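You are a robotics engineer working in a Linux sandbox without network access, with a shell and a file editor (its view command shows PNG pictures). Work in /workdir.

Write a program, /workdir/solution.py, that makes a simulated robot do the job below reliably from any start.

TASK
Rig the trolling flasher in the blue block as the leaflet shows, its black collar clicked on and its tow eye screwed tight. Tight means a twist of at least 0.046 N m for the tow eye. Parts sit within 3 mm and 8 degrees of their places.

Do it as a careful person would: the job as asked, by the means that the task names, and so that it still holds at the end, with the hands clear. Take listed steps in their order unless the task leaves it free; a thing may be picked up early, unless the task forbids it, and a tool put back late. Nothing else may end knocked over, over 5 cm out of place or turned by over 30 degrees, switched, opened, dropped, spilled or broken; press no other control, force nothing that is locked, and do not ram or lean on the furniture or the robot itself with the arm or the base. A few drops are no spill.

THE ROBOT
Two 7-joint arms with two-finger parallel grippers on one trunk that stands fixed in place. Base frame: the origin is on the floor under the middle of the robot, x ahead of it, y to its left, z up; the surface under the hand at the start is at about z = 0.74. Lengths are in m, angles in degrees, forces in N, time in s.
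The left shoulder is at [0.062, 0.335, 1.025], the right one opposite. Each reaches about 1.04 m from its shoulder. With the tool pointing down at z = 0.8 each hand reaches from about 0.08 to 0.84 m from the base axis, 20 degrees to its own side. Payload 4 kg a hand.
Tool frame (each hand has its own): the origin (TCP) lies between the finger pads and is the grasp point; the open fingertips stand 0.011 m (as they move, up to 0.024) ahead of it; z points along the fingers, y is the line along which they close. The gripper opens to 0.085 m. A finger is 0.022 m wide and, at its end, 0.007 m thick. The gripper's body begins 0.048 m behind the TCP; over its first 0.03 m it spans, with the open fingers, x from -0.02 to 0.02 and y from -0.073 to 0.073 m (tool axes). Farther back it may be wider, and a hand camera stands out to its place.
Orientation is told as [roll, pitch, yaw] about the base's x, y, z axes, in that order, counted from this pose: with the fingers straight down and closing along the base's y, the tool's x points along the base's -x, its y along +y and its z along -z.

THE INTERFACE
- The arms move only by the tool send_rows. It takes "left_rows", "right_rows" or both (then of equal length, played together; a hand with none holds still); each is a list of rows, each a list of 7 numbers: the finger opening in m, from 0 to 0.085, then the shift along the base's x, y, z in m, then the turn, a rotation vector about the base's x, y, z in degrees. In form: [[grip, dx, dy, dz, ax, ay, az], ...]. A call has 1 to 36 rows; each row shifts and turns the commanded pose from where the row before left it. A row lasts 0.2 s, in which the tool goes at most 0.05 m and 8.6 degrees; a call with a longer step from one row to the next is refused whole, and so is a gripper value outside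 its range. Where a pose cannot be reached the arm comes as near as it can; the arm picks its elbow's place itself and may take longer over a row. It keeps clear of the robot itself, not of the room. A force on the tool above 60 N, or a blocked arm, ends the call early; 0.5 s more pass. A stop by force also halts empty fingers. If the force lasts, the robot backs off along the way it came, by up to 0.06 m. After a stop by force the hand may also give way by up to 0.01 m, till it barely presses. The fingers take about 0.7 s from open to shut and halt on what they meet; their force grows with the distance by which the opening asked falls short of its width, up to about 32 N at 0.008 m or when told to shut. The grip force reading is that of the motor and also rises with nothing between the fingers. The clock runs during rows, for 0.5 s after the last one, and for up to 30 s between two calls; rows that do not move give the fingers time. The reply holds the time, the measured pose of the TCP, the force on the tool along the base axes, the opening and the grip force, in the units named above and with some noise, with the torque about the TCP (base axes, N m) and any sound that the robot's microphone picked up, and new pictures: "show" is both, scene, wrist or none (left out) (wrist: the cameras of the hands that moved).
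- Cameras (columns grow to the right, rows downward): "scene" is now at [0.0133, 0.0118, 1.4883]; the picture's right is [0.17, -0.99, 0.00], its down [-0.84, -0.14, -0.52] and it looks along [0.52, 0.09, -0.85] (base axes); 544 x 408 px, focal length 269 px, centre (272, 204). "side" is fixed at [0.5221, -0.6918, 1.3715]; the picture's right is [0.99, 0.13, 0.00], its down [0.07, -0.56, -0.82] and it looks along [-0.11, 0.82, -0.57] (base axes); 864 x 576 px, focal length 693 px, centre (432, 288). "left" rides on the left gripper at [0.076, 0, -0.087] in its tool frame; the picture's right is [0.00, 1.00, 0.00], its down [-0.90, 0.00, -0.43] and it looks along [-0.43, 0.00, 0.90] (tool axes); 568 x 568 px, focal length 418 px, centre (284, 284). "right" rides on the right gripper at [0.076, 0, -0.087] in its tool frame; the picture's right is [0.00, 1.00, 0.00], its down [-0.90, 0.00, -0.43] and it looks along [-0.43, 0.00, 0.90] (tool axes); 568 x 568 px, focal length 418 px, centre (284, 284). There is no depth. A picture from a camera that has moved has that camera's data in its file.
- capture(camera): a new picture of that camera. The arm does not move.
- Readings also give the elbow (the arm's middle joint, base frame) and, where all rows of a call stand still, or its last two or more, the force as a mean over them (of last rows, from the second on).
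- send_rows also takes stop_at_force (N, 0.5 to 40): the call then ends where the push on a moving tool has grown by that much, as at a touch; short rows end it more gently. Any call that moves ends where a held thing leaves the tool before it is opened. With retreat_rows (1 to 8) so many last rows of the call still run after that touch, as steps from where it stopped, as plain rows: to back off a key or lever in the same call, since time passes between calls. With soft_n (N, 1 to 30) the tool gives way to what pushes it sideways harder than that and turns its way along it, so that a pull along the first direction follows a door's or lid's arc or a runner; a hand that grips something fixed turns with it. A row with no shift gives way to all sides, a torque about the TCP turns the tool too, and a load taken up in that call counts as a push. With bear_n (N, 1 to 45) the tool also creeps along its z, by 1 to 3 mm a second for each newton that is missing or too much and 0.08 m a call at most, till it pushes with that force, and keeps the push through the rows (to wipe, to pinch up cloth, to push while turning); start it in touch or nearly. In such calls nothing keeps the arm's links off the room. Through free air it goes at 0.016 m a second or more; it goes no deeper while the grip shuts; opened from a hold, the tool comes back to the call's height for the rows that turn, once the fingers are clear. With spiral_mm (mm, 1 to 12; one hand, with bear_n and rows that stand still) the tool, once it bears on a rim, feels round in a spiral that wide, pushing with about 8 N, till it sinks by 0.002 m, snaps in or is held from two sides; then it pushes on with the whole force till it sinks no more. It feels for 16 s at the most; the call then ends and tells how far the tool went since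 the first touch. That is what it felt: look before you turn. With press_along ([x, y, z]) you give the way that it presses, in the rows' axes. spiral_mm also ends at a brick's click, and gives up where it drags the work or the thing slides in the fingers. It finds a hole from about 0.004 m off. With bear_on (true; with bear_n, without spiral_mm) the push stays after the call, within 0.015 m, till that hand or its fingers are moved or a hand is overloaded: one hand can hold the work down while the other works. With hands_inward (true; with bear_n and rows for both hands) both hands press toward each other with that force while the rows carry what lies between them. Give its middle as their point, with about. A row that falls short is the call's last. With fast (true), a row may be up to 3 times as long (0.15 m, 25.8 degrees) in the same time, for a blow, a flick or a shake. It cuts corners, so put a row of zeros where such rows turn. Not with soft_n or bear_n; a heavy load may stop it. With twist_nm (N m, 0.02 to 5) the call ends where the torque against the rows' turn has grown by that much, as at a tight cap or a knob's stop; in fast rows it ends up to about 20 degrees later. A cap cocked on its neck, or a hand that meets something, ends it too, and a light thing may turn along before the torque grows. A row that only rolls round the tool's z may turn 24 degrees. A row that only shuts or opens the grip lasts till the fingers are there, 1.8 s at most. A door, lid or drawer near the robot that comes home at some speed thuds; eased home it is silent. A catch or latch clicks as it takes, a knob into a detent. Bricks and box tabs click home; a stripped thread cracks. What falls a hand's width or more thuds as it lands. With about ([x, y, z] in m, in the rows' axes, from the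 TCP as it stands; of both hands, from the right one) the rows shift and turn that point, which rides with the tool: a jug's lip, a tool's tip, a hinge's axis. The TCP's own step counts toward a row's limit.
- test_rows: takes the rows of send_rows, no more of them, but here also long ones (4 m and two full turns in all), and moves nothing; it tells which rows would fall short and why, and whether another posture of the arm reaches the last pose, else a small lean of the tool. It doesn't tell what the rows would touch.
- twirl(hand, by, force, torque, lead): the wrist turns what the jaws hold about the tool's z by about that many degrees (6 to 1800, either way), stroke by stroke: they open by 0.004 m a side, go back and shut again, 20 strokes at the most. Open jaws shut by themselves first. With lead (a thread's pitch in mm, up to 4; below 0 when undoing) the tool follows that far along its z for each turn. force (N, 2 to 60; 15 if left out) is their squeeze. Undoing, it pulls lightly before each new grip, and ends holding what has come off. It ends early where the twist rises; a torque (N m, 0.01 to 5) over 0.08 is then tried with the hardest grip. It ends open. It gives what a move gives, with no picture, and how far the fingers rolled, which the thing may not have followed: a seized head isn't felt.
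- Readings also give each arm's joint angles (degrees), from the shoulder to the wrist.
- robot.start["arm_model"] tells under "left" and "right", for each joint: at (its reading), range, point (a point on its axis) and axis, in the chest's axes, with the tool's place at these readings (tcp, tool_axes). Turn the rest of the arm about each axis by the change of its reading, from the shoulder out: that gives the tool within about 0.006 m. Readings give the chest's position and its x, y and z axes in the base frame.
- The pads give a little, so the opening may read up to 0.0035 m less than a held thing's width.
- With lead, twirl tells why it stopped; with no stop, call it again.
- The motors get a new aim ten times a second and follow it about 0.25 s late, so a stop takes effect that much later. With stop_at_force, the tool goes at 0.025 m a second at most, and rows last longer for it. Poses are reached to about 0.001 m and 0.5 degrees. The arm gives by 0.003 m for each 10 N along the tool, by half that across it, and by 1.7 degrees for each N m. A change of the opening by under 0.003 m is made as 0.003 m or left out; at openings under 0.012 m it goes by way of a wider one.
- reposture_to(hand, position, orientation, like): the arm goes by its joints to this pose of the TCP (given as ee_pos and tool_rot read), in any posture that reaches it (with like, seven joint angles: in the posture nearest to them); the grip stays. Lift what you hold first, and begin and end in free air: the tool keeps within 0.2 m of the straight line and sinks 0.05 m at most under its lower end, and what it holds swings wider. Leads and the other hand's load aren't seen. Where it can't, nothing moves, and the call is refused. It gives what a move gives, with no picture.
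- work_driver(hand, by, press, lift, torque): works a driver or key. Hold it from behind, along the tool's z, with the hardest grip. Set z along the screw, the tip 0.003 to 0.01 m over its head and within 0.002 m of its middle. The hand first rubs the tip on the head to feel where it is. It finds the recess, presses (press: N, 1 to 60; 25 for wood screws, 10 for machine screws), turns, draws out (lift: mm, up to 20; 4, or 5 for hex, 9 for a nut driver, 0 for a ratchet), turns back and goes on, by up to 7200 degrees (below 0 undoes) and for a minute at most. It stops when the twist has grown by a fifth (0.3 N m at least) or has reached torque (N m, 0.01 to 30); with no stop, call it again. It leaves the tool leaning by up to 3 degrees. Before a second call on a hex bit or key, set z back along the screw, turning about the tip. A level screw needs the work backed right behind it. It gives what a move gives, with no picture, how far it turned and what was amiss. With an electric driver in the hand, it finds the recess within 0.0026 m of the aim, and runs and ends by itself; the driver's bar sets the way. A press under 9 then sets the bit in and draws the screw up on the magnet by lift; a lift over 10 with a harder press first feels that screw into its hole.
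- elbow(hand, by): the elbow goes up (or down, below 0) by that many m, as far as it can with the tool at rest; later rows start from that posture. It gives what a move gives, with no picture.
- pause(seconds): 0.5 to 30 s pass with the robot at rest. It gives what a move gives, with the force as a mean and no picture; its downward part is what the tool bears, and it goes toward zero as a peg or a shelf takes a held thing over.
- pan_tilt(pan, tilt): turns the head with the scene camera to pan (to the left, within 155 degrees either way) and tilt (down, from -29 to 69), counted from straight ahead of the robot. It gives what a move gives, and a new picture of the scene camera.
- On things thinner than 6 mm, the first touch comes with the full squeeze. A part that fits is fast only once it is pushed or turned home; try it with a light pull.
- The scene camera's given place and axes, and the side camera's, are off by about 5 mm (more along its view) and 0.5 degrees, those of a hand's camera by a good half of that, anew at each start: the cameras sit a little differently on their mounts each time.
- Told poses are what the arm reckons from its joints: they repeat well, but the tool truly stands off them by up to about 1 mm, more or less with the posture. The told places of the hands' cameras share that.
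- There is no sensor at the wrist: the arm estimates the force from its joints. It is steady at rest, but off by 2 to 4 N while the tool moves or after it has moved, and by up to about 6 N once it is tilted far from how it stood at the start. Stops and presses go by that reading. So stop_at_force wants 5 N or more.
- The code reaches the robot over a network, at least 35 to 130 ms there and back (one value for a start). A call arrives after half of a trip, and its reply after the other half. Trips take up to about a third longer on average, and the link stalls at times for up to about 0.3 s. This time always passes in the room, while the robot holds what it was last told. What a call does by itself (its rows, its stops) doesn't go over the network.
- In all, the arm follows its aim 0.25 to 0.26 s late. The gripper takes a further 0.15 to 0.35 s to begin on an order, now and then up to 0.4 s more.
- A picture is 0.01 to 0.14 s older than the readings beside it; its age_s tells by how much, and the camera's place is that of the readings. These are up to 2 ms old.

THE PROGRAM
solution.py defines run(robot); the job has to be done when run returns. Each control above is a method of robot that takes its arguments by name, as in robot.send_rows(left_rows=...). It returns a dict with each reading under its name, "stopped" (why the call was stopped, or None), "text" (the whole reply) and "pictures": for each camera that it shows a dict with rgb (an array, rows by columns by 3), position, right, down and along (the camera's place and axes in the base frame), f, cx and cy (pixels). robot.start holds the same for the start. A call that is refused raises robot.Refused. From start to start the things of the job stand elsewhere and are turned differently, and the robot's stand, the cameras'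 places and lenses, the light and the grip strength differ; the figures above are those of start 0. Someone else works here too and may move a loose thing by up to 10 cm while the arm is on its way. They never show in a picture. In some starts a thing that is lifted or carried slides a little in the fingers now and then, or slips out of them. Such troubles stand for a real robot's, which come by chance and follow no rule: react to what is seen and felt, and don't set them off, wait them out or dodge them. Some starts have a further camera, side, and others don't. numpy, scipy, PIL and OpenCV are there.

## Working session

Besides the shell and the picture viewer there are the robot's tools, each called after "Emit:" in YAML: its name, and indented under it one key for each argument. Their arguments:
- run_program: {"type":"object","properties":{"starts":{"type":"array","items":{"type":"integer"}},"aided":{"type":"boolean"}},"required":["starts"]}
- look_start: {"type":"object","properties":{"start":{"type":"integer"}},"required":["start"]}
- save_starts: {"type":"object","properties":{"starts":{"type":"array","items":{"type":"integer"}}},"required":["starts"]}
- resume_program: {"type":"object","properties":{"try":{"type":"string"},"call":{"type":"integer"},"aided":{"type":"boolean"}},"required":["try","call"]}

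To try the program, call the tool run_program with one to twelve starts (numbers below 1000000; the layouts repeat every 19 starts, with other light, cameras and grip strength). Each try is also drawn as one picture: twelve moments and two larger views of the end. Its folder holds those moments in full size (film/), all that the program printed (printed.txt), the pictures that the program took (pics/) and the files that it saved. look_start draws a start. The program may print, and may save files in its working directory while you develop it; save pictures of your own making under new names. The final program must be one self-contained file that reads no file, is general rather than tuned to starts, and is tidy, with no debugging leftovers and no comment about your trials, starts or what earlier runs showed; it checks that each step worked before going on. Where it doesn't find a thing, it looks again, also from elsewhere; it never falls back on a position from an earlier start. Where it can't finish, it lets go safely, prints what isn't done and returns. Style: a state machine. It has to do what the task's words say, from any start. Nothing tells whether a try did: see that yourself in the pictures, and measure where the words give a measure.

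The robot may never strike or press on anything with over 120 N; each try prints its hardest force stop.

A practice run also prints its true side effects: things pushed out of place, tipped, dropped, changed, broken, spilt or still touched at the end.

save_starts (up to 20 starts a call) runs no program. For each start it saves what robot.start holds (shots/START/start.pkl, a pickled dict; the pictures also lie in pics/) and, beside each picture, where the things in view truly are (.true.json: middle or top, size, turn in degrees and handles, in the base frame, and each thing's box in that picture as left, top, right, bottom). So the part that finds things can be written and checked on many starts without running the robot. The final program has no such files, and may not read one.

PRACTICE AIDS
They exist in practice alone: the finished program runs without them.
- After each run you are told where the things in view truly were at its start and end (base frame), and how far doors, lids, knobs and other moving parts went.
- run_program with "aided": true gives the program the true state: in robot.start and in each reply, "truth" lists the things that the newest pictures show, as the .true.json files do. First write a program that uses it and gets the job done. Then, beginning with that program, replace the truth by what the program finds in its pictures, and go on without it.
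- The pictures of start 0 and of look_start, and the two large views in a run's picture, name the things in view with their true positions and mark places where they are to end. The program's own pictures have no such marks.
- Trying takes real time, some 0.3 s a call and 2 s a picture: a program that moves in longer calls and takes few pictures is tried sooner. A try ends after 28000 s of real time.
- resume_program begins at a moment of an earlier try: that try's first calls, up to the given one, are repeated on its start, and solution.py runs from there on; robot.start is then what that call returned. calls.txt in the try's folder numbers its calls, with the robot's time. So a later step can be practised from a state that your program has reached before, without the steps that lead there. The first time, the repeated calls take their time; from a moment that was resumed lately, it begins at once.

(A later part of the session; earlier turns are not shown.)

```bash
cd /workdir; cat src/e_motion.py src/f_grasp.py
```

```text
# ---------------------------------------------------------------- moving about

PARKED = np.array([0.0, 0, 0, 52, 0, 95, 0])


def joint_line(a, b, step):
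    return np.linspace(a, b, int(abs(b - a).max() / step) + 2)[1:]


class Mover:
    """Takes the hands from place to place, clear of the things on the bench and of the walls round it.

    Long ways are made by the joints, short ones by rows.
    """

    def __init__(self, robot):
        self.robot = robot
        self.arms = [Arm(robot, "right"), Arm(robot, "left")]
        self.bench = None

    def hull(self, arm):
        """Boxes round a hand and what it holds."""
        boxes = hand_boxes(arm.opening if arm.load else max(arm.grip, arm.opening))
        if not arm.load:
            return boxes
        points = arm.held(arm.load.shape.cloud)
        cells = np.floor(points / 0.025) @ [1, 100, 10000]
        lumps = [points[cells == cell] for cell in np.unique(cells)]
        return np.concatenate([boxes, [[lump.min(0) - MM, lump.max(0) + MM] for lump in lumps]])

    def roomy(self, arm, track):
        """Whether the forearm and hand keep off the walls, the robot and what stands tall, along a joint path."""
        if track is None:
            return False
        cloud = self.bench.cloud(arm.load)
        tall = cloud[cloud[:, 2] > 0.92][::3]
        posts = np.array([[0, 0], *[each.chain.shoulder[:2] for each in self.arms]])
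        here = arm.chain.forward(arm.joints)[1][3:, :2].max(0)
        walls = np.maximum(self.bench.board.p[:2] + WALLS, here + 0.02)
        for q in track[::-2]:
            tool, points, _ = arm.chain.forward(q)
            forearm, fist = np.linspace(points[3], points[5], 6), np.linspace(points[5], tool.p, 5)
            limb = np.concatenate([forearm, fist])
            if np.any(limb[:, :2] > walls) or points[3, 2] < arm.chain.shoulder[2] + 0.07:
                return False
            if norm(limb[:, :2]).min() < 0.16 or norm(fist[:, None, :2] - posts).min() < 0.15:
                return False
            if len(tall) and norm(forearm[:, None] - tall).min() < 0.075:
                return False
        return True

    def postures(self, arm, poses):
        """Postures at the first of some poses, from which the arm can go through the others."""
        path = spread(poses)
        return (q for q in arm.chain.postures(poses[0]) if self.roomy(arm, arm.chain.follow(q, path)))

    def reaches(self, arm, *poses):
        return next(self.postures(arm, poses), None) is not None

    def clear(self, arm, poses, margin):
        boxes, cloud = self.hull(arm), self.bench.cloud(arm.load)
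        return all(min(self.bench.room(pose, boxes, cloud), self.bench.headroom(pose, boxes)) > margin for pose in poses)

    def free_above(self, arm, pose):
        """The lowest pose over a given one that has free air all round, as far as the arm reaches."""
        for _ in range(30):
            higher = pose.shifted(UP * 0.01)
            if self.clear(arm, [pose], 0.028) or norm(arm.chain.wrist(higher)) > 0.715:
                break
            pose = higher
        return pose

    def passable(self, arm, stops):
        """Whether the arm can go by its joints from stop to stop."""
        if any(q is None for q in stops):
            return False
        track = np.concatenate([joint_line(a, b, 2.5) for a, b in zip(stops, stops[1:])])
        if not self.roomy(arm, track) or not all(arm.chain.within(q) for q in stops[1:]):
            return False
        tools = [arm.chain.forward(q)[0] for q in track]
        ends = np.array([arm.chain.forward(stops[0])[0].p, tools[-1].p])
        return all(self.clear(arm, [tool], min(0.025, norm(ends - tool.p).min() / 4)) for tool in tools[::-1])

    def joint_route(self, arm, goal):
        """The stops of the lowest way by the joints that touches nothing, or None."""
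        start = arm.joints
        routes = [[start, goal]]
        for height in (0.9, 0.98, 1.05, 1.11, 1.17):
            a, b = arm.chain.lifted(start, height), arm.chain.lifted(goal, height)
            routes += [[start, a, goal], [start, b, goal], [start, a, b, goal]]
        routes += [[start, a, PARKED, b, goal], [start, PARKED, goal]]
        for lift, bend in itertools.product((15, 30, 45), (0, 20, -15)):
            c, d = (q - [0, min(lift, q[1] + 15), 0, -bend, 0, 0, 0] for q in (start, goal))
            routes += [[start, c, b, goal], [start, a, d, goal], [start, c, d, goal], [start, c, PARKED, d, goal]]
        return next((stops for stops in routes if self.passable(arm, stops)), None)

    def ride(self, arm, stops, goal):
        """Goes along a route in hops that keep the tool near a straight line."""
        hops = [q for a, b in zip(stops, stops[1:]) if abs(b - a).max() > 1 for q in arm.chain.hops(a, b)]
        poses = [arm.chain.forward(q)[0] for q in hops[:-1]] + [goal]
        for pose, q in zip(poses, hops):
            if not arm.reposture(pose, q):
                half = (arm.joints + q) / 2
                if not (arm.reposture(arm.chain.forward(half)[0], half) and arm.reposture(pose, q)):
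                    return False
        return True

    def glance(self, arm, *steps):
        """A picture from the first of some nearby places that the hand can get to, else from where it is."""
        for step in steps:
            path = spread([arm.aim, arm.aim.shifted(step)])
            if norm(arm.chain.wrist(path[-1])) < 0.722 and self.roomy(arm, arm.chain.follow(arm.joints, path)):
                if self.clear(arm, path[-1:], 0.004):
                    return arm.look(path[-1], step=0.015)
        return arm.look()

    def look_down(self, arm, eye, target):
        """A picture taken from eye, or from a little farther out, toward a target; None if the arm can't get there."""
        arm.grip = OPEN
        for ahead, az in itertools.product((0, 0.04, 0.08), (0, 40, -40)):
            place = eye + [ahead, 0, 0]
            along = unit(target - place)
            right = unit(np.cross(along, heading(az)))
            if self.go(arm, Pose(place, np.c_[right, np.cross(along, right), along]) @ arm.mount.inverse()):
                return arm.look()
        return None

    def sweep(self, turn_number):
        """Pictures from above along the whole board, each half by the hand on its side; each turn from other places."""
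        board, views = self.bench.board, []
        for k, y in enumerate(np.linspace(0.41, -0.41, 7 + turn_number % 3)):
            eye = board([(0.08, -0.05)[(k + turn_number) % 2], y, 0.4])
            views.append(self.look_down(self.arms[int(y > 0.01)], eye, board([-0.03 * (turn_number % 2), 0.8 * y, 0])))
        return [view for view in views if view]

    def leave(self, arm):
        """Rises into free air."""
        risen = self.free_above(arm, arm.aim)
        if risen is not arm.aim:
            arm.move(risen, step=0.02)

    def go(self, arm, goal, then=()):
        """Brings a hand to a goal, in a posture from which it can go on through the poses of then; tells if it did."""
        for other in self.arms:
            if other is not arm:
                self.park(other)
        if norm(goal.p - arm.aim.p) < 0.2 and norm(rotvec(goal.R @ arm.aim.R.T)) < 0.6:
            if self.clear(arm, spread([arm.aim, goal])[1:], 0.005):
                if self.roomy(arm, arm.chain.follow(arm.joints, spread([arm.aim, goal, *then]))) and arm.move(goal):
                    return True
        self.leave(arm)
        entry = self.free_above(arm, goal)
        if not self.clear(arm, spread([entry, goal]), 0.002):
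            return False
        for q in self.postures(arm, [entry, goal, *then]):
            stops = self.joint_route(arm, q)
            if stops and self.ride(arm, stops, entry) and (entry is goal or arm.move(goal, step=0.02)):
                return True
        return False

    def travel(self, arm, goal, then=()):
        if not self.go(arm, goal, then):
            raise Trouble("the %s arm finds no way" % arm.name)

    def park(self, arm):
        """Folds an arm up out of the way."""
        if abs(arm.joints - PARKED)[[1, 3, 5]].max() < 8 and norm(arm.pose.p - arm.chain.forward(PARKED)[0].p) < 0.03:
            return
        self.leave(arm)
        stops = self.joint_route(arm, PARKED)
        if not (stops and self.ride(arm, stops, arm.chain.forward(PARKED)[0])):
            raise Trouble("the %s arm cannot make way" % arm.name)


# ---------------------------------------------------------------- ways to take a part

TILTS = np.arange(-38, 63, 4.0)  # at which the hand can work close over the board
ODD_HOLDS = ((0, 0), (0, 7), (0, -7), (0, 8.5), (0, -8.5), (25, -6), (25, -9), (38, -9), (-25, 9), (-36, 8))  # tilt, mm across the pads


def spread_for(width):
    """The opening with which the fingers go round a part."""
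    return min(OPEN, width + 0.012)


def landing(kind, held, width):
    """How best to let a held part go over a level floor: its cost, the tool's pose and whether the part will stand."""
    leans = np.array([lean(hand(0, tilt) @ held.axis) for tilt in TILTS])
    stands = leans.min() < kind.rock
    misses = leans if stands else abs(leans - kind.lying)
    corners, options = box_corners(hand_boxes(spread_for(width))), []
    for tilt, miss in zip(TILTS, misses):
        if miss < (kind.rock if stands else misses.min() + 10):
            pose = kind.shape.resting(hand(0, tilt) @ held.R, np.zeros(3), 0.0) @ held.inverse()
            drop = max(0.0, -pose(corners)[:, 2].min())
            options.append((drop / MM + 4 * (miss / max(kind.rock, 5)) ** 2, pose.shifted(UP * (drop + 0.3 * MM)), stands))
    return min(options, key=lambda option: option[0])


class Grasp:
    """A way to take a thing: the hand's axes and a spot in the thing's frame, and the point between the pads for it.

    With a final one the thing can go straight to its place; else it is set down first.
    """

    def __init__(self, pose, axes, spot, pinch, width, cost=0.0, final=True):
        self.pose, self.spot, self.width, self.cost, self.final = pose, spot, width, cost, final
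        self.tool, self.pinch, self.opening = pinching(spot, axes, pinch), pinch, spread_for(width)


def grasps_of(part, floor):
    if part.shape is SHAFT:
        return shaft_grasps(part)
    if part.flat:
        return itertools.chain(standing_grasps(part) if part.stands else (), rim_grasps(part))
    return standing_grasps(part) if part.stands else lying_grasps(part, floor)


def shaft_grasps(part):
    """Ways to take the lying shaft: near its tab and deep in the fingers, as far as what is under it allows."""
    kind, down = part.kind, azimuth(-part.pose.R[2])
    holds, dips = kind.hold + np.array([0, -10, 15, 35, 60, 90]) * MM, np.array([11, 7, 5, 3.8, 2.8]) * MM
    for axes, bother in ((hand(down, kind.tilt), 0), (hand(down + 180, -40), 8)):
        tilt = hand_angles(part.pose.R @ axes)[1]
        for hold, dip in itertools.product(holds, dips):
            cost = bother + (kind.dip - dip) / MM + abs(hold - kind.hold) / 0.008
            yield Grasp(part.pose, axes, UP * hold, pinch_point(kind.width, dip, tilt), kind.width, cost)


def standing_grasps(part):
    """Ways to take a part that stands. A carrier that leans swings in the grip, so it has to be stood up first."""
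    kind, spot = part.kind, UP * part.kind.hold
    steady = part.shape is not CARRIER or lean(part.pose.axis) < 10
    for angle in kind.spins:
        yield Grasp(part.pose, hand(angle, kind.tilt), spot, pinch_point(kind.width, kind.dip, kind.tilt), kind.width, 0, steady)
        for tilt, x in ODD_HOLDS if not kind.perch else ():
            pinch = pinch_point(kind.width, kind.dip, tilt, x * MM)
            yield Grasp(part.pose, hand(angle, tilt), spot, pinch, kind.width, 14 + abs(x) / 7, False)


def rim_grasps(part):
    """Ways to take a fallen leaf or star by its rim, some way out from its middle, where there is air under it."""
    if part.shape is LEAF:
        upper = np.array([0, np.sign(part.pose.R[2, 1]), 0])
        face = np.c_[UP, np.cross(upper, UP), upper]
        for out, (az, tilt) in itertools.product(range(0, 22, 2), ((0, -20), (0, -13), (0, -28), (180, 42))):
            width = 2 * leaf_half_width(out) * MM
            pinch = np.array([np.sign(tilt) * PAD_HALF, 0, fingertip(width) - 4 * MM])
            yield Grasp(part.pose, face @ hand(az, tilt), LEAF.middle + UP * out * MM, pinch, width, 10 + out / 4, False)
    else:
        for angle, out, back, tilt in itertools.product(part.kind.spins, range(0, 22, 2), (0, 180), (35, 52)):
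            width = 2 * star_half_width(out + 5) * MM
            spot = heading(angle) * out * MM + UP * part.kind.hold
            yield Grasp(part.pose, hand(angle + back, tilt), spot, pinch_point(width, 5 * MM, tilt), width, 10 + out / 2, False)


def lying_grasps(part, floor):
    """Ways to take a part that has fallen over: across its axis, by its ends or, if nothing else fits, askew."""
    kind = part.kind
    for pose in part.ends():
        toward = azimuth(pose.axis)
        ways = [(az, UP * kind.hold, kind.width) for az in toward + np.arange(0, 360, 180 if lean(pose.axis) < 160 else 30)]
        if kind.reversible:
            ways.append((toward + 90, kind.shape.middle, kind.shape.height))
        for az, spot, width in ways:
            dip = min(pose(spot)[2] - floor - 0.7 * MM, 10 * MM)
            for tilt in (58, 52, 40, 28, 16, 8, 0, -8, -16, -24, -31, -38):
                for x in (-7, -3.5, 0, 3.5, 7) + (-8.5, 8.5) * (tilt == 0):
                    pinch = pinch_point(width, dip, tilt, x * MM)
                    cover = fingertip(width) - pinch[2]
                    if cover < 2.5 * MM:
                        continue
                    grasp = Grasp(pose, pose.R.T @ hand(az, tilt), spot, pinch, width, max(0, 4 * MM - cover) / MM + abs(x) / 14)
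                    held = grasp.tool.inverse()
                    on_shaft = upright_tilt(held.axis)
                    threads = kind.shape in (BEAD, KEEL, TUBE, CONE) and (50 < on_shaft < 67 or -39 < on_shaft < -30)
                    if threads and abs(held.axis[1]) < 0.1:
                        hang = -grasp.tool(np.array([[-PAD_HALF, 0, fingertip(width)], [PAD_HALF, 0, fingertip(width)]]))[:, 2].min()
                        grasp.cost += 2 * (on_shaft < 0) + max(0, hang) / 0.004
                    else:
                        cost, _, stands = landing(kind, held, width)
                        grasp.cost, grasp.final = grasp.cost + cost + (6 if stands else 20), False
                    yield grasp
    for az, (tilt, x) in itertools.product(range(0, 360, 15), ODD_HOLDS + ((52, -7),)):
        across = (part.cloud - part.middle) @ heading(az + 90)
        spot = part.middle + heading(az + 90) * (across.max() + across.min()) / 2
        pinch = pinch_point(np.ptp(across), spot[2] - floor - 0.7 * MM, tilt, x * MM)
        yield Grasp(part.pose, part.pose.R.T @ hand(az, tilt), part.pose.local(spot), pinch, np.ptp(across), 45, False)
```

```bash
cd /workdir; sed -n 1,420p src/g_job.py
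```

```text
# ---------------------------------------------------------------- the job

ORDER = ["shaft", "keel weight", "green bead", "star bush", "disc star", "collar", "red bead", "leaf carrier", "core tube",
         "leaf", "leaf", "leaf", "leaf", "leaf hood", "red bead", "nose cone", "green bead", "tow eye"]
TAB_DEPTH = 18.5 * MM
LEAF_SEAT = np.array([22, 0, 3]) * MM
CRAMPED = 0.1  # from the shaft, where the hand has no room once the star is on
TRIES = 7  # for each step
TIGHT = 0.07  # N m; 0.046 are asked for
PITCH = 0.7  # mm
PLAIN = 0.22  # how plainly a picture has to show a part on the rig


class Rigger(Mover):
    """The job as a state machine: each state does one thing, checks it, and returns the next state."""

    def __init__(self, robot):
        super().__init__(robot)
        self.part = self.grasp = self.arm = None
        self.block = self.shaft = self.side = None
        self.sweeps = self.troubles = self.handlings = 0
        self.clicked = self.felt = self.square = False
        self.misleading, self.useless = [], []

    def run(self):
        state = self.get_bearings
        while state:
            try:
                state = state()
            except (Trouble, self.robot.Refused) as trouble:
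                print("Step %d: %s." % (len(self.rig) + 1, trouble))
                self.troubles += 1
                state = self.recover if self.troubles < TRIES else self.finish
            checkpoint(self, state)

    @property
    def rig(self):
        return self.bench.rig if self.bench else []

    def rigged(self, shape):
        return [thing for thing in self.rig if thing.shape is shape]

    # ------------------------------------------------------------ looking round

    def get_bearings(self):
        """Finds the hands' cameras and the board. Till it is surveyed, all that is low over the board counts as taken."""
        pictures = self.robot.start["pictures"]
        self.bench = Bench(find_board(fixed_view(pictures["scene"])))
        self.bench.fixtures = [Body(BOARD, self.bench.board.shifted(UP * 0.18))]
        for arm in self.arms:
            arm.mount, share = find_mount(pictures[arm.name])
            log(arm, "mount %.2f" % share)
        return self.survey

    def survey(self):
        """Finds all the parts that are not yet on the rig; if one is missing, with a second set of pictures."""
        if self.arm and self.arm.load:
            return self.place()
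        views = []
        for _ in range(2):
            views += self.sweep(self.sweeps)
            self.sweeps += 1
            if views and self.find_things(views):
                break
        return self.next_part

    def find_things(self, views):
        """Puts what the pictures show on the bench, and tells whether that is all and beyond doubt."""
        first, bench = self.block is None, self.bench
        if first:
            board = best_move(BOARD, bench.board, views, shifts(*LEVEL * 0.03))
            bench = Bench(fit(BOARD, board, views, [0.01, 0.01, 0.0001], [0.01, 0.01, 2])[0])
        search = Search(bench, views, bench.board([0.06, 0, 0]), np.array([0.3, 0.56]), 2 * MM, self.misleading)
        search.explain(*bench.rig, *[body for body in bench.fixtures if body.shape in (LEAFLET, STANDS[LEAFLET])])
        bench.loose = [thing for thing in bench.loose if self.still_there(search, thing)]
        search.explain(*bench.loose)
        needed, complete = ORDER[len(bench.rig):] + ["leaflet", "block"] * first, True
        for kind in KINDS.values():
            for _ in range(needed.count(kind.name) - sum(thing.kind is kind for thing in bench.loose)):
                thing, quality = search.find_anywhere(kind) if first else self.find_lost(search, kind)
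                note("survey", thing, None, quality, views if kind.shape is EYE or not first else [])
                complete &= quality > kind.sure
                if quality > (1 if first else 0.6) * kind.sure:
                    (bench.loose if kind.name in ORDER else bench.fixtures).append(thing)
                    search.explain(thing)
                    if first and kind.shape in STANDS and thing.stands:
                        bench.fixtures.append(Body(STANDS[kind.shape], thing.pose))
                        search.explain(bench.fixtures[-1])
            if kind.shape is LEAFLET:
                search.explain_room()
        blocks = [body for body in bench.fixtures if body.shape is BLOCK]
        if blocks and (complete or self.sweeps > 1):
            self.bench, self.block = bench, blocks[0]
        return complete

    @staticmethod
    def still_there(search, thing):
        quality, pose = search.rate(thing.kind, thing.pose)
        note("kept", thing, None, quality, [])
        thing.measured = False
        return quality > thing.kind.sure and norm(pose(thing.shape.middle) - thing.middle) < 0.006

    def stands(self, shape):
        return [body for body in self.bench.fixtures if body.shape is STANDS[shape]]

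    def free_stands(self, shape):
        loads = [arm.load for arm in self.arms]
        taken = [thing.pose.p for thing in self.bench.loose if thing.perched and thing not in loads]
        return [stand for stand in self.stands(shape) if all(norm(place - stand.pose.p) > 0.015 for place in taken)]

    def find_lost(self, search, kind):
        """A part that is not where it was, and how well it fits the pictures. A leaf may be back in the rack."""
        options = [search.find_anywhere(kind, fallen=True)]
        for stand in self.free_stands(LEAF) if kind.shape is LEAF else ():
            quality, pose = search.rate(kind, stand.pose)
            options.append((Thing(kind, pose), quality))
        return max(options, key=lambda option: option[1])

    def find_again(self, thing, views):
        """A closer measure of a thing that should be in these pictures; None if it is not."""
        kind, prior = thing.kind, thing.pose
        if thing.perched:
            rough = best_move(kind.shape, prior, views, shifts(*LEVEL * 0.006))
            pose, quality = fit(kind.shape, rough, views, [0.003, 0.003, 0.001], [1, 1, 4], pivot=UP * kind.hold)
        elif kind.shape is SHAFT:
            pose, quality = fit_fallen_shaft(prior, views)
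        else:
            search = Search(self.bench, views, thing.middle, kind.shape.radius + 0.02, MM)
            search.explain(*[body for body in self.bench.bodies(thing) if body.cloud[:, 2].max() > thing.middle[2] + 0.015 or not kind.perch])
            found, quality = search.find(kind, thing.fallen, [prior])
            pose = found.pose
            if kind.shape is LEAF:
                pose = read_leaf(pose, views)
        note("located", Thing(kind, pose), prior, quality, views)
        return pose if quality > (0.5 if thing.perched else 0.8 * kind.sure) else None

    # ------------------------------------------------------------ choosing and taking

    def next_part(self):
        """Picks the part that is due. Before the star makes the rig wide, what lies close round it is cleared away."""
        if len(self.rig) == len(ORDER):
            return self.check_rig
        loose = sorted(self.bench.loose, key=lambda thing: self.from_block(thing.middle) * (-1 if thing.perched else 1))
        due = [thing for thing in loose if self.is_due(thing)]
        if not due:
            raise Trouble("the %s is not to be seen" % ORDER[len(self.rig)])
        if due[0].shape is STAR and self.troubles < 3:
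            due = [thing for thing in loose if self.from_block(thing.middle) < CRAMPED and not thing.kind.perch] or due
        self.part = due[self.troubles // 3 % len(due)]
        return self.approach

    def is_due(self, thing):
        return thing.kind.name == ORDER[len(self.rig)]

    def from_block(self, point):
        return norm((point - self.block.pose.p)[:2])

    def strain(self, arm, pose):
        """How awkward a pose is for an arm."""
        wrist = arm.chain.wrist(pose)
        az, tilt = hand_angles(pose.R)
        askew = abs(wrap(az - azimuth(wrist)))
        straight = max(0, 30 - askew) / 10 * (tilt > 40)
        crossed = max(0, -(wrist + arm.chain.shoulder)[1] * np.sign(arm.chain.shoulder[1]) - 0.03) / 0.05
        return (max(0, askew - 70) / (20 if tilt > 25 else 50) + straight + crossed + max(0, norm(wrist) - 0.63) / 0.02
                + max(0, 0.36 - norm(wrist)) / 0.02 + max(0, 0.2 - (wrist + arm.chain.shoulder)[0]) / 0.03)

    def effort(self, arm, pose):
        """The strain of a pose, and the bother of turning the hand to it or of changing hands."""
        return self.strain(arm, pose) + (angle_between(pose.R, arm.aim.R) / 90 if arm is self.arm else 3)

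    def grasps(self, part):
        """The arms and grasps that can take a part, the best first; once it is measured, rather those at hand."""
        bench = self.bench
        cloud, options = np.concatenate([bench.cloud(self.part), bench.rim_near(part)]), []
        for grasp in grasps_of(part, bench.floor(part.middle)):
            pose = grasp.pose @ grasp.tool
            if bench.headroom(pose, hand_boxes(grasp.opening)) < (0.8 if part.flat else -0.5) * MM:
                continue
            for grasp.opening, bother in ((grasp.opening, 0), (grasp.width + 0.006, 12)):
                boxes = hand_boxes(grasp.opening)
                gap = min(bench.room(pose.shifted(part.way_off * z), boxes, cloud) for z in (0, 0.012, 0.025, 0.045, 0.07))
                if gap > 1.0 * MM:
                    cost = grasp.cost + bother + max(0, 0.012 - gap) / 0.002 + max(0, 0.004 - gap) / 0.0005
                    options += [(cost + self.effort(arm, pose) - 3 * self.at_hand(arm, pose), arm, grasp) for arm in self.arms]
                    break
        for _, arm, grasp in sorted(options, key=lambda option: option[0])[:12 if part.flat else None]:
            pose = grasp.pose @ grasp.tool
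            if self.reaches(arm, pose.shifted(part.way_off * 0.08), pose) and self.leads_on(arm, grasp):
                yield arm, grasp

    def at_hand(self, arm, pose):
        return self.part.measured and arm is self.arm and angle_between(pose.R, arm.aim.R) < 20

    def leads_on(self, arm, grasp):
        """Whether the arm can go on with a grasp: to a stand, to the block, or to the shaft from straight above."""
        if not grasp.final:
            return not self.part.flat or any(self.ways_back(arm, grasp.tool.inverse(), grasp.width))
        if self.part.shape is SHAFT:
            return any(self.reaches(arm, *poses) for poses in self.ways_to_block(arm, grasp.tool.inverse()))
        if self.part.shape not in (EYE, LEAF):
            return True
        return norm(arm.chain.wrist(Pose(self.shaft.pose(UP * (SHAFT.height + 0.04)), hand(0, 0)))) < 0.715

    def approach(self):
        """Goes over the part and measures it closely; if that calls for another grasp, goes there anew."""
        part = self.part
        self.handlings += 1
        if self.handlings % 20 == 0:
            raise Trouble("the %s does not come to lie as it should" % part.kind.name)
        for arm, grasp in itertools.islice(self.grasps(part), 20):
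            if self.at_hand(arm, grasp.pose @ grasp.tool):
                self.grasp = grasp
                return self.take
            if self.inspect(arm, grasp.pose @ grasp.tool, grasp.pose(grasp.spot)):
                return self.approach
        for aside in (0, 0.045, 0.08) * (not part.measured):
            spot = part.middle + UP * 0.015 + aside * heading(azimuth(part.middle - self.block.pose.p))
            views = [(arm, Pose(spot, hand(az, tilt))) for arm in self.arms for az in range(-180, 180, 30) for tilt in (10, 40)]
            for arm, pose in sorted(views, key=lambda view: self.effort(*view) + lean(-view[1].axis) / 20):
                if self.inspect(arm, pose, part.middle):
                    return self.approach
        if part.measured and not part.perched and self.bench.inset(part.middle) > 0:
            return self.slide_part
        raise Trouble("there is no way to take the %s" % part.kind.name)

    def looks_over(self, pose, lowest):
        """Openings, each with two poses over a pose of the hand, in which it touches nothing and its camera sees the part."""
        cloud, narrow = self.bench.cloud(), min(OPEN, 2 * self.part.shape.radius + 0.02)
        for rise, (opening, first, second) in itertools.product(
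                lowest + np.arange(0, 0.1, 0.02), ((OPEN, 0.028, -0.02), (narrow, 0.04, 0), (narrow, -0.04, 0), (narrow, 0, 0))):
            looks = [pose.shifted(UP * (rise + z) + side * pose.R[:, 1]) for z, side in ((0.03, first), (0.01, second))]
            path, boxes = spread([*looks, pose.shifted(UP * (rise + 0.01))]), hand_boxes(opening)
            if all(self.bench.room(each, boxes, cloud) > 0.005 for each in path):
                yield opening, looks

    def inspect(self, arm, pose, spot):
        """Measures the part from two places over a pose of the hand, and tells whether the arm got there."""
        part = self.part
        lowest = max(0.02, part.cloud[:, 2].max() - spot[2] + 0.012)
        for arm.grip, looks in itertools.islice(self.looks_over(pose, lowest), 3):
            if self.reaches(arm, *looks, pose):
                if arm.grip < arm.opening - 0.005:
                    arm.move(rest=3)
                if self.go(arm, looks[0], [looks[1], pose]):
                    break
        else:
            return False
        self.arm = arm
        pose = self.find_again(part, [arm.look(), arm.look(looks[1])])
        if not pose:
            self.bench.forget(part)
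            self.misleading.append(part.middle)
            raise Trouble("the %s is not where it was" % part.kind.name)
        for stand in self.stands(part.shape) if part.perched else ():
            if norm(stand.pose.p - part.pose.p) < 0.015:
                stand.pose = pose
        part.measured, part.pose = norm(pose(part.shape.middle) - part.middle) < 0.012, pose
        return True

    def take(self):
        arm, part, grasp = self.arm, self.part, self.grasp
        part.pose = grasp.pose
        pose, up = part.pose @ grasp.tool, part.way_off
        arm.grip = grasp.opening
        arm.move(pose.shifted(up * (arm.aim.p[2] - pose.p[2])), rest=2)
        arm.settle(pose.shifted(up * 0.016), grasp.pinch, rise=6 * MM)
        if not arm.slide(up * ((pose.p - arm.pose.p) @ up), step=0.003, stop_at_force=10) and arm.pose.p[2] > pose.p[2] + 2.5 * MM:
            raise Trouble("the fingers met something beside the %s" % part.kind.name)
        arm.set_grip(0.0, rest=3)
        log(arm, "shut", pose)
        if not max(-0.004, -grasp.width / 2) < arm.opening - grasp.width < 0.003:
            arm.set_grip(max(arm.opening + 0.006, grasp.opening), rest=3)
            raise Trouble("the %s is not between the fingers" % part.kind.name)
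        held = arm.pose.inverse() @ part.pose
        arm.load, arm.held, arm.width = part, held.shifted([0, -held(grasp.spot)[1], 0]), arm.opening
        self.check_hold([arm.look(arm.aim.shifted(up * 0.01), arm.aim.shifted(up * 0.045), step=0.012)])
        return self.place()

    def place(self):
        """The state that puts the held part in its place, or down if it is not yet due or needs another grip."""
        if not (self.grasp.final and self.is_due(self.part)):
            return self.lay_aside()
        return {SHAFT: self.stand_shaft, LEAF: self.slot_leaf, EYE: self.start_eye}.get(self.part.shape, self.thread)

    def check_hold(self, views):
        """Measures how the part sits between the fingers, where it may have slid."""
        arm, shape, spot = self.arm, self.part.shape, self.grasp.spot
        if self.part.kind.perch:
            return
        views, prior = [view.in_hand() for view in views], arm.held
        arm.held, share = fit(shape, prior, views, [0.001, 0.0003, 0.001], [1, 3, 1], reaches=(5, 3, 2, 2), pivot=spot)
        across = np.cross([0, 1, 0], unit(prior(spot) - arm.mount.p))
        slid = best_move(shape, prior, views, np.array([[*across * 0.005, 0, 0, 0], [0, 0, 0, 0, 0.35, 0]]), spot)
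        slid, slid_share = fit(shape, slid, views, [0.002, 0.0003, 0.002], [1, 5, 1], reaches=(5, 3, 2, 2), pivot=spot)
        note("slid", Thing(self.part.kind, slid), prior, slid_share, [])
        if slid_share > share + 0.08:
            arm.held, share = slid, slid_share
        note("held", Thing(self.part.kind, arm.held), prior, share, views)

    def check_rim_hold(self, view):
        """Measures how a leaf or the star sits when held by its rim: it can slide in its plane and swing about the pads."""
        arm, shape = self.arm, self.part.shape
        views, axle = [view.in_hand(arm.held)], arm.held.R[1]
        along = np.cross(axle, [0, 1, 0] if shape is LEAF else UP)
        moves = np.array([[*along * 0.012, 0, 0, 0], [0, 0, 0, *axle * 0.3]])
        rough = best_move(shape, Pose(), views, moves, self.grasp.spot)
        pose, share = fit(shape, rough, views, (0.02 + 2 * abs(along) + 0.3 * abs(axle)) * MM, 1 + 3 * abs(axle), pivot=self.grasp.spot)
        note("held", Thing(self.part.kind, arm.held @ pose), arm.held, share, [view.in_hand()])
        arm.held = arm.held @ pose

    def let_go(self, pose):
        """Opens the fingers on the part where it now stands."""
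        arm = self.arm
        arm.load, arm.lost, self.part.pose, self.part.measured = None, None, pose, False
        arm.set_grip(spread_for(arm.width), rest=3)

    def free_spots(self, least=0.02):
        """Bare places on the board, with the gap that the part would leave there to the nearest thing."""
        grid = np.mgrid[-1:1.01:0.1, -1:1.01:0.05].reshape(2, -1).T * (self.bench.half - 0.035)
        spots, cloud = self.bench.board(np.c_[grid, np.zeros(len(grid))]), self.bench.cloud(self.part)
        gaps = cKDTree(cloud[:, :2]).query(spots[:, :2])[0] - self.part.shape.radius
        return [(spot, gap) for spot, gap in zip(spots, gaps) if gap > least and self.from_block(spot) > 1.4 * CRAMPED]

    def set_down(self):
        """Puts a part on a bare spot: upright if the hand can turn it so, else on its side."""
        arm, part = self.arm, self.part
        boxes, cloud = hand_boxes(spread_for(arm.width)), self.bench.cloud(part)
        _, over_origin, stands = landing(part.kind, arm.held, arm.width)
        options = []
        for spot, gap in self.free_spots():
            for az in azimuth(spot - arm.chain.shoulder) + np.array([0, 50, -50, 90, -90]):
                pose = Pose(at_height(spot, BOARD_Z), spin(az)) @ over_origin
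                cost = self.effort(arm, pose) + max(0, 0.06 - gap) / 0.008 + abs(spot[1] - self.bench.board.p[1]) / 0.15
                options.append((cost + max(0, 0.06 - self.bench.inset(spot)) / 0.02, pose))
        for _, pose in sorted(options, key=lambda option: option[0])[:600]:
            if min(self.bench.room(pose.shifted(UP * z), boxes, cloud) for z in (0, 0.03, 0.06)) > 0.012:
                if self.reaches(arm, pose.shifted(UP * 0.08), pose) and self.go(arm, pose.shifted(UP * 0.03), [pose]):
                    break
        else:
            raise Trouble("there is no room to set the %s down" % part.kind.name)
        arm.move(pose.shifted(UP * 0.008), step=0.01)
        self.lower(0.009, step=0.001, force=6)
        log(arm, "set down", pose)
        landed = arm.pose @ arm.held
        axes = swing(landed.axis, UP) @ landed.R if stands else landed.R
        self.let_go(part.shape.resting(axes, landed(part.shape.middle), BOARD_Z))
        part.fallen = True
        arm.slide(UP * (part.shape.height + 0.02), step=0.012)
        return self.approach if self.is_due(part) else self.next_part

    def ways_back(self, arm, held, width):
        """The places on the free stands to which the arm can bring a part that it holds so, the easiest first."""
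        shape, boxes, cloud, options = self.part.shape, hand_boxes(spread_for(width)), self.bench.cloud(self.part), []
        for stand, angle in itertools.product(self.free_stands(shape), range(0, 360, 30 if shape is STAR else 180)):
            place = stand.pose @ Pose(R=spin(angle))
            goal = place @ held.inverse()
            gap = min(self.bench.headroom(goal, boxes), *[self.bench.room(goal.shifted(UP * z), boxes, cloud) for z in (0, 0.025, 0.05)])
            if gap > 3 * MM:
                options.append((self.strain(arm, goal) + max(0, 0.015 - gap) / 0.003, place, goal))
        for _, place, goal in sorted(options, key=lambda option: option[0]):
            if self.reaches(arm, goal.shifted(UP * 0.08), goal):
                yield place

    def put_back(self):
        """Puts a leaf, the star or the shaft on its stand, from where it can be taken with the right grip."""
        arm, part = self.arm, self.part
        for place in self.ways_back(arm, arm.held, arm.width):
            goal = place @ arm.held.inverse()
            if self.go(arm, goal.shifted(UP * 0.04), [goal]):
                break
        else:
            return self.set_down
        if not self.grasp.final:
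            self.check_rim_hold(arm.look())
        if part.shape is not LEAF:
            arm.settle(place.shifted(UP * 0.014) @ arm.held.inverse(), arm.held.p, rise=6 * MM)
            self.lower(0.015, step=0.0012, force=6)
            log(arm, "back")
        elif not self.sink_leaf(place):
            raise Trouble("the leaf does not go into the rack")
        self.let_go(place)
        part.fallen = part.shape is not LEAF
        arm.slide(UP * 0.03 - (0.03 * arm.aim.axis if part.shape is LEAF else 0), step=0.008)
        return self.approach

    def lower(self, distance, down=-UP, step=0.0015, force=7):
        """Lowers the held part till it meets something, and tells where its foot is then."""
        self.arm.slide(down * distance, step=step, stop_at_force=force)
        return self.arm.pose(self.arm.held.p)

    def count_in(self):
        """Takes the part as done."""
        self.bench.forget(self.part)
        self.rig.append(self.part)
        self.troubles, self.handlings, self.misleading, self.useless = 0, 0, [], []
        return self.next_part

    # ------------------------------------------------------------ a part that lies flat or is hemmed in

    def edge_places(self):
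        """Turns and shifts that make the flat part jut out over the board's edge, a leaf with its top end; the nearest first."""
        part, options = self.part, []
        for point in self.bench.rim[3::7]:
            out = self.bench.outward(point)
            angle = wrap(out - azimuth(part.pose.axis)) if part.shape is LEAF else wrap(out - part.pose.yaw, 90)
            shift = (point - 0.007 * heading(out) - part.middle) * [1, 1, 0]
            if norm(shift) < 0.012 and abs(angle) < 8 and self.bench.inset(part.middle) < 0.011:
                self.useless.append(point)
            options.append((norm(shift) / 0.05 + abs(angle) / 90, point, angle, shift))
        return [(angle, shift) for _, point, angle, shift in sorted(options, key=lambda option: option[0]) if self.untried(point)]

    def untried(self, place):
        return all(norm(place - each) > 0.035 for each in self.useless)

    def slides(self):
        """Turns and shifts that bring the part on, the best first.
```

```bash
cd /workdir; sed -n 420,760p src/g_job.py
```

```text
        A flat one goes straight to a place at the edge where it can be taken, or else to a bare spot on the way there.
        Failing that, it goes away from what hems it in.
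        """
        part, cloud, rim = self.part, self.bench.cloud(self.part), self.part.cloud
        beside = cloud[(cloud[:, 2] < rim[:, 2].max() + 0.006) & (cloud[:, 2] > rim[:, 2].min() - 0.003)]
        hindrances = cKDTree(np.r_[beside[:, :2], [[0, 0]]])

        def gaps(start, end):
            return np.array([hindrances.query(move(rim)[:, :2], distance_upper_bound=0.03)[0].min(initial=0.03)
                             for move in slide_path(part.middle, start, end, 0.008)])

        def free(start, end):
            gap = gaps(start, end)
            return np.all(gap > np.minimum(gap[0] - 1.5 * MM + 0.5 * MM * np.arange(len(gap)), 4 * MM))

        here, goals = (0, np.zeros(3)), []
        for goal in self.edge_places() if part.flat and rim[:, 2].max() < BOARD_Z + 0.009 else ():
            there = Thing(part.kind, slide_path(part.middle, goal, goal)[-1] @ part.pose, True)
            there.pose = part.shape.resting(levelled(there.pose.R), there.middle, BOARD_Z)
            if gaps(goal, goal)[0] > 5 * MM and any(self.grasps(there)):
                goals.append(goal)
                if free(here, goal):
                    yield goal
        spots = [spot for spot, _ in self.free_spots(-0.02) if self.untried(spot)]
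        for shift, goal in itertools.product(sorted([(spot - part.middle) * [1, 1, 0] for spot in spots], key=norm), goals[:12]):
            via = next((via for via in ((goal[0], shift), (0, shift)) if free(here, via) and free(via, goal)), None)
            if via:
                yield via
        nudges = [(0, 0.045 * heading(az)) for az in range(0, 360, 20) if self.bench.inset(part.middle + 0.045 * heading(az)) > 0.025]
        yield from sorted(nudges, key=lambda nudge: -gaps(here, nudge).mean())

    def fingertips_on(self, moves, opening):
        """Arms and paths of the hand with which the fingertips can lead the part through moves, the best first."""
        part, options = self.part, []
        cloud, boxes = self.bench.cloud(part), hand_boxes(opening)
        top = at_height(part.middle, part.cloud[norm((part.cloud - part.middle)[:, :2]) < 0.022, 2].max())
        sides = azimuth(part.pose.axis) + np.array([90, -90]) if part.shape is LEAF else range(0, 360, 15)
        for az, tilt in itertools.product(sides, (0, 25, -25, 38, -38, 50, 62)):
            start = pinching(top, hand(az, tilt), np.array([-np.sign(tilt) * PAD_HALF, 0, fingertip(opening)]))
            path = [move @ start for move in moves]
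            if all(self.bench.room(pose, boxes, cloud) > 2 * MM for pose in [start.shifted(UP * 0.03), *path]):
                options += [(self.effort(arm, start) + self.strain(arm, path[-1]) + abs(tilt) / 10, arm, path) for arm in self.arms]
        return [option[1:] for option in sorted(options, key=lambda option: option[0])]

    def slide_part(self):
        """Slides a part that cannot be taken where it is under the fingertips."""
        part = self.part
        opening = 0.03 if part.flat else 0.004
        if self.bench.inset(part.middle) > 0.045:
            self.useless.append(part.middle)
        for slide in itertools.islice(self.slides(), 150):
            moves = slide_path(part.middle, (0, np.zeros(3)), slide)
            for arm, path in self.fingertips_on(moves, opening):
                if self.reaches(arm, path[0].shifted(UP * 0.06), *path):
                    arm.set_grip(opening, rest=3)
                    if self.go(arm, path[0].shifted(UP * 0.03), path):
                        self.arm = arm
                        self.lead(path)
                        pose = moves[-1] @ part.pose
                        part.pose = part.shape.resting(levelled(pose.R), pose(part.shape.middle), BOARD_Z)
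                        part.measured = False
                        return self.approach
        raise Trouble("there is no way to slide the %s" % part.kind.name)

    def lead(self, path):
        """Sets the fingertips down at the start of a path and leads them along it under a light push."""
        arm = self.arm
        arm.settle(path[0].shifted(UP * 0.008))
        arm.slide(-UP * 0.012, step=0.001, stop_at_force=6)
        log(arm, "touch", path[0])
        arm.press(6, -UP)
        for first in range(1, len(path), 7):
            poses = [Pose(at_height(pose.p, arm.aim.p[2]), pose.R) for pose in path[first:first + 7]]
            arm.press(6, -UP, *poses, rest=0, turn_step=1.5)
            log(arm, "led", poses[-1])
        arm.slide(UP * 0.03, step=0.005)

    # ------------------------------------------------------------ the shaft

    def ways_to_block(self, arm, held):
        """For either way round of the tab, the tool's poses: two to look from, at the slot's mouth, in it, and drawn back."""
        goals = [self.block.pose @ Pose(UP * BLOCK.height, spin(angle)) @ held.inverse() for angle in (0, 180)]
        for goal in sorted(goals, key=lambda pose: self.strain(arm, pose)):
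            looks = [goal.shifted(UP * 0.025 + way * goal.R[:, 1]) for way in (0.045, -0.045)]
            yield *looks, goal, goal.shifted(-UP * TAB_DEPTH), goal.shifted(self.way_out(goal) + UP * 0.007)

    def stand_shaft(self):
        """Puts the shaft's tab into the block's slot."""
        arm, block = self.arm, self.block
        for first, second, goal, *rest in self.ways_to_block(arm, arm.held):
            if self.go(arm, first, [second, goal, *rest]):
                break
        else:
            return self.lay_aside()
        views, prior = [arm.look(), arm.look(second)], block.pose
        rough = best_move(BLOCK, prior, views, shifts(*LEVEL * 0.005))
        block.pose, share = fit(BLOCK, rough, views, [0.003, 0.003, 0.0002], [0.01, 0.01, 2])
        note("block", block, prior, share, views)
        goal, mouth = block.pose @ prior.inverse() @ goal, block.pose.p[2] + BLOCK.height
        arm.move(goal.shifted(UP * 0.015), step=0.02)
        for along, across in ((0, 0), (1.5, 0), (-1.5, 0), (0, 1.2), (0, -1.2), (3, 0), (-3, 0), (0, 2.4), (0, -2.4)):
            arm.settle(goal.shifted(block.pose.R @ [along * MM, across * MM, 0.004]), arm.held.p)
            depth = self.work_tab_in(mouth)
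            if depth > TAB_DEPTH - 0.003:
                self.let_go(Pose(block.pose(UP * (BLOCK.height - TAB_DEPTH)), block.pose.R))
                self.shaft, self.felt = self.part, True
                return self.draw_back
            arm.slide(UP * (depth + 0.006), step=0.005)
        raise Trouble("the shaft does not go into the block")

    def work_tab_in(self, mouth):
        """Lowers the tab; where it sticks in the slot, twists it to and fro under a push. Tells how deep it has got."""
        arm = self.arm
        depth, twist = mouth - self.lower(TAB_DEPTH + 0.008, force=8)[2], 0
        log(arm, "in %.1f" % (depth / MM))
        for angle in (0, 2, -2, 4, -4, 7, -7, 0):
            if not 0.5 * MM < depth < TAB_DEPTH - 0.003:
                break
            foot = arm.pose(arm.held.p)
            arm.press(12 if depth < 0.005 else 20, -UP, swung(arm.aim, foot, angle - twist))
            depth, twist = mouth - arm.pose(arm.held.p)[2], angle
            log(arm, "twisted %d: %.1f" % (angle, depth / MM))
        if depth > TAB_DEPTH - 0.003:
            arm.press(15, -UP)
            log(arm, "home %.1f" % ((mouth - arm.pose(arm.held.p)[2]) / MM))
        return depth

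    def measure_shaft(self, views):
        """Measures the shaft's lean from the sides of its bare upper stretch."""
        height, last = self.stack_height(), self.rig[-1]
        pieces = [Rod(max(height / MM + 1, 150), SHAFT.height / MM - 0.5)]
        if SHAFT.height - height < 0.04:
            pieces += last.shape.raised(height - last.shape.height)
        bare = Shape(*pieces)
        upright = Pose(self.shaft.pose.p, self.block.pose.R)
        pivot = UP * TAB_DEPTH / 2
        rough = best_move(bare, upright, views, np.c_[np.zeros((2, 3)), LEVEL * np.radians(2.6)], pivot)
        pose, share = fit(bare, rough, views, 0.0001, [1.5, 1.5, 0.01], reaches=(2, 2), pivot=pivot)
        note("shaft", Thing(Kind("rod", bare, "", 0, 223, 0), pose), upright, share, views)
        if share < 0.45:
            raise Trouble("the shaft's tip is not to be seen")
        self.shaft.pose = Pose(upright.p, pose.R)

    def stack_height(self, count=None):
        """How far up the shaft the parts on it reach, or the first of them."""
        return 25 * MM + sum(thing.kind.rise for thing in self.rig[1:count])

    def on_axis(self, thing):
        """Where a rigged thing sits if the shaft stands plumb."""
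        height = self.stack_height(self.rig.index(thing)) - thing.kind.sink
        return Pose(self.shaft.pose.p + UP * height, spin(thing.pose.yaw))

    def on_shaft(self, height, az):
        """The tool pose that has the held part's foot at a height on the shaft, with the camera side toward az."""
        held, shaft = self.arm.held, self.shaft.pose
        axis = -UP if self.part.shape is EYE else held.axis
        R = hand(az, upright_tilt(axis))
        return pinching(shaft(UP * height), swing(R @ axis, shaft.axis) @ R, held.p)

    def lower_on_shaft(self, height, **options):
        """Lowers the held part along the shaft toward a height, and tells how far above that it has stopped."""
        shaft, arm = self.shaft.pose, self.arm
        foot = self.lower(shaft.local(arm.pose(arm.held.p))[2] - height, -shaft.axis, **options)
        log(arm, "lowered to %.1f: %.1f short" % (height / MM, (shaft.local(foot)[2] - height) / MM))
        return shaft.local(foot)[2] - height

    # ------------------------------------------------------------ parts that go on the shaft

    def looks_at_tip(self, az):
        """Two poses from which the camera sees the shaft's tip beside the held part."""
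        over = self.on_shaft(SHAFT.height + 0.014, az)
        back = -np.sign(hand_angles(over.R)[1] - 5) * heading(az)
        reach = max(0.045, norm(self.part.shape.corners[:, :2]).max() + 0.02)
        if back @ heading(az) > 0:
            reach = 0.015
        return [over.shifted(reach * back + way * heading(az + 90)) for way in (0.045, -0.045)]

    def can_thread(self):
        """Whether the hand clears the shaft and the parts on it, as the part now sits in the fingers."""
        tilt = upright_tilt(self.arm.held.axis)
        return 44 < tilt < 70 or -42 < tilt < -26

    def sides(self, seat):
        """From where the hand can come to the shaft, the best first; after a trouble, rather from another side."""
        arm = self.arm
        cloud, boxes = self.bench.cloud(self.part, *self.rig), hand_boxes(spread_for(arm.width))
        square, options = self.block.pose.yaw - (self.on_shaft(seat, 0) @ arm.held).yaw, []
        for angle in range(0, 360, 10):
            az = square + angle
            low, looks = self.on_shaft(seat, az), self.looks_at_tip(az)
            away = low.shifted(self.way_out(low) + UP * 0.02)
            gap = min(self.bench.room(pose, boxes, cloud) for pose in (low, away))
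            if gap > 3 * MM:
                cost = self.effort(arm, low) + max(self.strain(arm, pose) for pose in looks) + max(0, 0.02 - gap) / 0.003
                cost += {STAR: 12, CARRIER: 4}.get(self.part.shape, 0) * (angle % 90 > 0)
                cost += 5 * (self.troubles > 0 and self.side is not None and abs(wrap(az - self.side)) < 25)
                options.append((cost, az, (looks[0].shifted(UP * 0.02), *looks, self.on_shaft(SHAFT.height, az), low, away)))
        for _, az, poses in sorted(options, key=lambda option: option[0]):
            if self.reaches(arm, *poses):
                yield az, poses[1:]

    def way_out(self, pose):
        """The level step that takes open fingers off the shaft."""
        return -0.06 * unit(pose.axis * [1, 1, 0])

    def thread(self):
        """Puts the held part over the shaft's tip."""
        arm, shape = self.arm, self.part.shape
        top, seat, self.felt = SHAFT.height, self.seat_height(), False
        for self.side, poses in itertools.islice(self.sides(seat), 8 * self.can_thread()):
            if self.go(arm, poses[0], poses[1:]):
                break
        else:
            return self.lay_aside()
        views = [arm.look(), arm.look(poses[1])]
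        self.measure_shaft(views)
        self.check_hold(views)
        if not self.can_thread():
            return self.lay_aside()
        arm.move(self.on_shaft(top + 0.014, self.side), step=0.02)
        arm.settle(self.on_shaft(top + 0.004, self.side), arm.held.p)
        log(arm, "settled", self.on_shaft(top + 0.004, self.side))
        arm.heard = ""
        entry = min(0.014, top - seat - 0.002)
        if self.lower_on_shaft(top - entry, force=8) > max(entry - 0.005, 0.002):
            raise Trouble("the %s does not go over the shaft" % self.part.kind.name)
        note("entered", Thing(self.part.kind, arm.pose @ arm.held), None, 0, [arm.look()])
        return self.seat

    def seat(self):
        """Lowers the part onto the one below and lets go. If it slips, it slides there by itself."""
        arm, part = self.arm, self.part
        try:
            self.descend(self.seat_height())
            if part.shape is COLLAR:
                self.push_till_click()
        except Trouble:
            if arm.load:
                raise
        self.let_go(Pose(self.shaft.pose(UP * self.seat_height()), (arm.pose @ arm.held).R))
        return self.press_collar if part.shape is COLLAR and not self.clicked else self.draw_back

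    def seat_height(self):
        return self.stack_height() - self.part.kind.sink

    def descend(self, seat):
        """The star and the collar have to find the bush's boss on their way down, the hood the tips of the leaves.

        The other parts slide the last bit by themselves if the fingers meet the rig first.
        """
        arm, shape = self.arm, self.part.shape
        wide_bore, near = shape in (STAR, COLLAR), {COLLAR: 0.0045, STAR: 0.003, HOOD: 0.003}.get(shape, 0.02)
        if SHAFT.height - seat > 0.035:
            self.lower_on_shaft(seat + 0.018, step=0.005, force=10)
        for offset in np.r_[np.zeros((1, 3)), circle(4) * 1.2 * MM]:
            if wide_bore:
                arm.settle(self.on_shaft(seat + 0.013, self.side).shifted(offset), arm.held.p)
            else:
                arm.slide(offset)
            above = self.lower_on_shaft(seat - 0.005, step=0.0012, force=6) - 0.005
            if above < near:
                self.felt = -0.003 < above < 0.0045
                return
            arm.slide(UP * 0.008 - offset * (not wide_bore), step=0.004)
        raise Trouble("the %s does not go down to its place" % self.part.kind.name)

    def push_till_click(self):
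        arm = self.arm
        for force in (18, 30, 45):
            arm.heard = ""
            try:
                arm.press(force, -self.shaft.pose.axis, rest=8)
            finally:
                self.clicked = "snap" in arm.heard or "click" in arm.heard
            log(arm, "pushed %d" % force)
            if self.clicked:
                return

    def press_collar(self):
        """Presses the collar down with the fingertips, one on each side of the bush's boss, till it clicks."""
        arm, gap = self.arm, 0.017
        corner = np.array([-PAD_HALF, 0, fingertip(gap)])
        arm.slide(UP * 0.018, step=0.008)
        arm.grip = gap
        for back in (1.0, 3.0, -1.0):
            pose = pinching(self.part.pose(UP * COLLAR.height) - back * MM * heading(self.side), hand(self.side, THREAD_TILT), corner)
            arm.move(pose.shifted(UP * 0.02), step=0.01)
            arm.settle(pose.shifted(UP * 0.012), corner, rise=6 * MM)
            arm.slide(-UP * 0.015, step=0.0012, stop_at_force=8)
            log(arm, "touch", pose)
            self.push_till_click()
            arm.slide(UP * 0.012, step=0.005)
            if self.clicked:
                break
        return self.draw_back

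    def draw_back(self):
        """Takes the fingers off the shaft and looks whether the part is in its place."""
        arm, part = self.arm, self.part
        lifted = arm.aim.shifted(UP * 0.015)
        arm.move(lifted, step=0.008)
        arm.grip = max(arm.grip, 0.04)
        view = arm.look(lifted.shifted(self.way_out(lifted) + UP * 0.01), step=0.02)
        seen = presence(part, view, self.bench.board)
        note("rigged", part, None, seen, [view])
        return self.count_in() if seen > PLAIN or self.felt else self.check_shaft

    def check_shaft(self):
        """Looks whether a part that has slipped over the shaft has come down to its place."""
        arm, part = self.arm, self.part
        part.pose = Pose(self.shaft.pose(UP * self.seat_height()), self.block.pose.R)
        pose = Pose(part.pose.p + UP * 0.035 - 0.06 * heading(self.side), hand(self.side, THREAD_TILT))
        arm.set_grip(0.06, rest=3)
        self.travel(arm, pose)
        view = arm.look()
        turns = [Thing(part.kind, part.pose @ Pose(R=spin(angle))) for angle in range(0, 90, 8 if part.shape in (STAR, CARRIER) else 90)]
        seen, part.pose = max([(presence(each, view, self.bench.board), each.pose) for each in turns], key=lambda each: each[0])
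        note("checked", part, None, seen, [view])
        if seen < PLAIN:
            self.bench.forget(part)
            return self.survey
        return self.press_collar if part.shape is COLLAR and not self.clicked else self.count_in()

    # ------------------------------------------------------------ the leaves

    def leaf_seat(self, slot, turned=0.0):
        return self.rigged(CARRIER)[0].pose @ Pose(R=spin(90 * slot + turned)) @ Pose(LEAF_SEAT)

    def place_rotor(self, pose):
        self.rigged(CARRIER)[0].pose = pose
        for leaf in self.rigged(LEAF):
            leaf.pose = self.leaf_seat(leaf.slot)

    def measure_spinner(self, thing, views):
        """The pose of the star or the carrier, which turn freely on the shaft."""
        shape, prior, fits = thing.shape, self.on_axis(thing), []
        for angle in range(-45, 45, 5):
            rough = best_move(shape, prior @ Pose(R=spin(angle)), views, shifts(*LEVEL * 0.005))
            fits.append(fit(shape, rough, views, [0.002, 0.002, 0.0012], [0.5, 0.5, 5], (4, 3, 2, 2)))
        pose, share = max(fits, key=lambda each: each[1])
```

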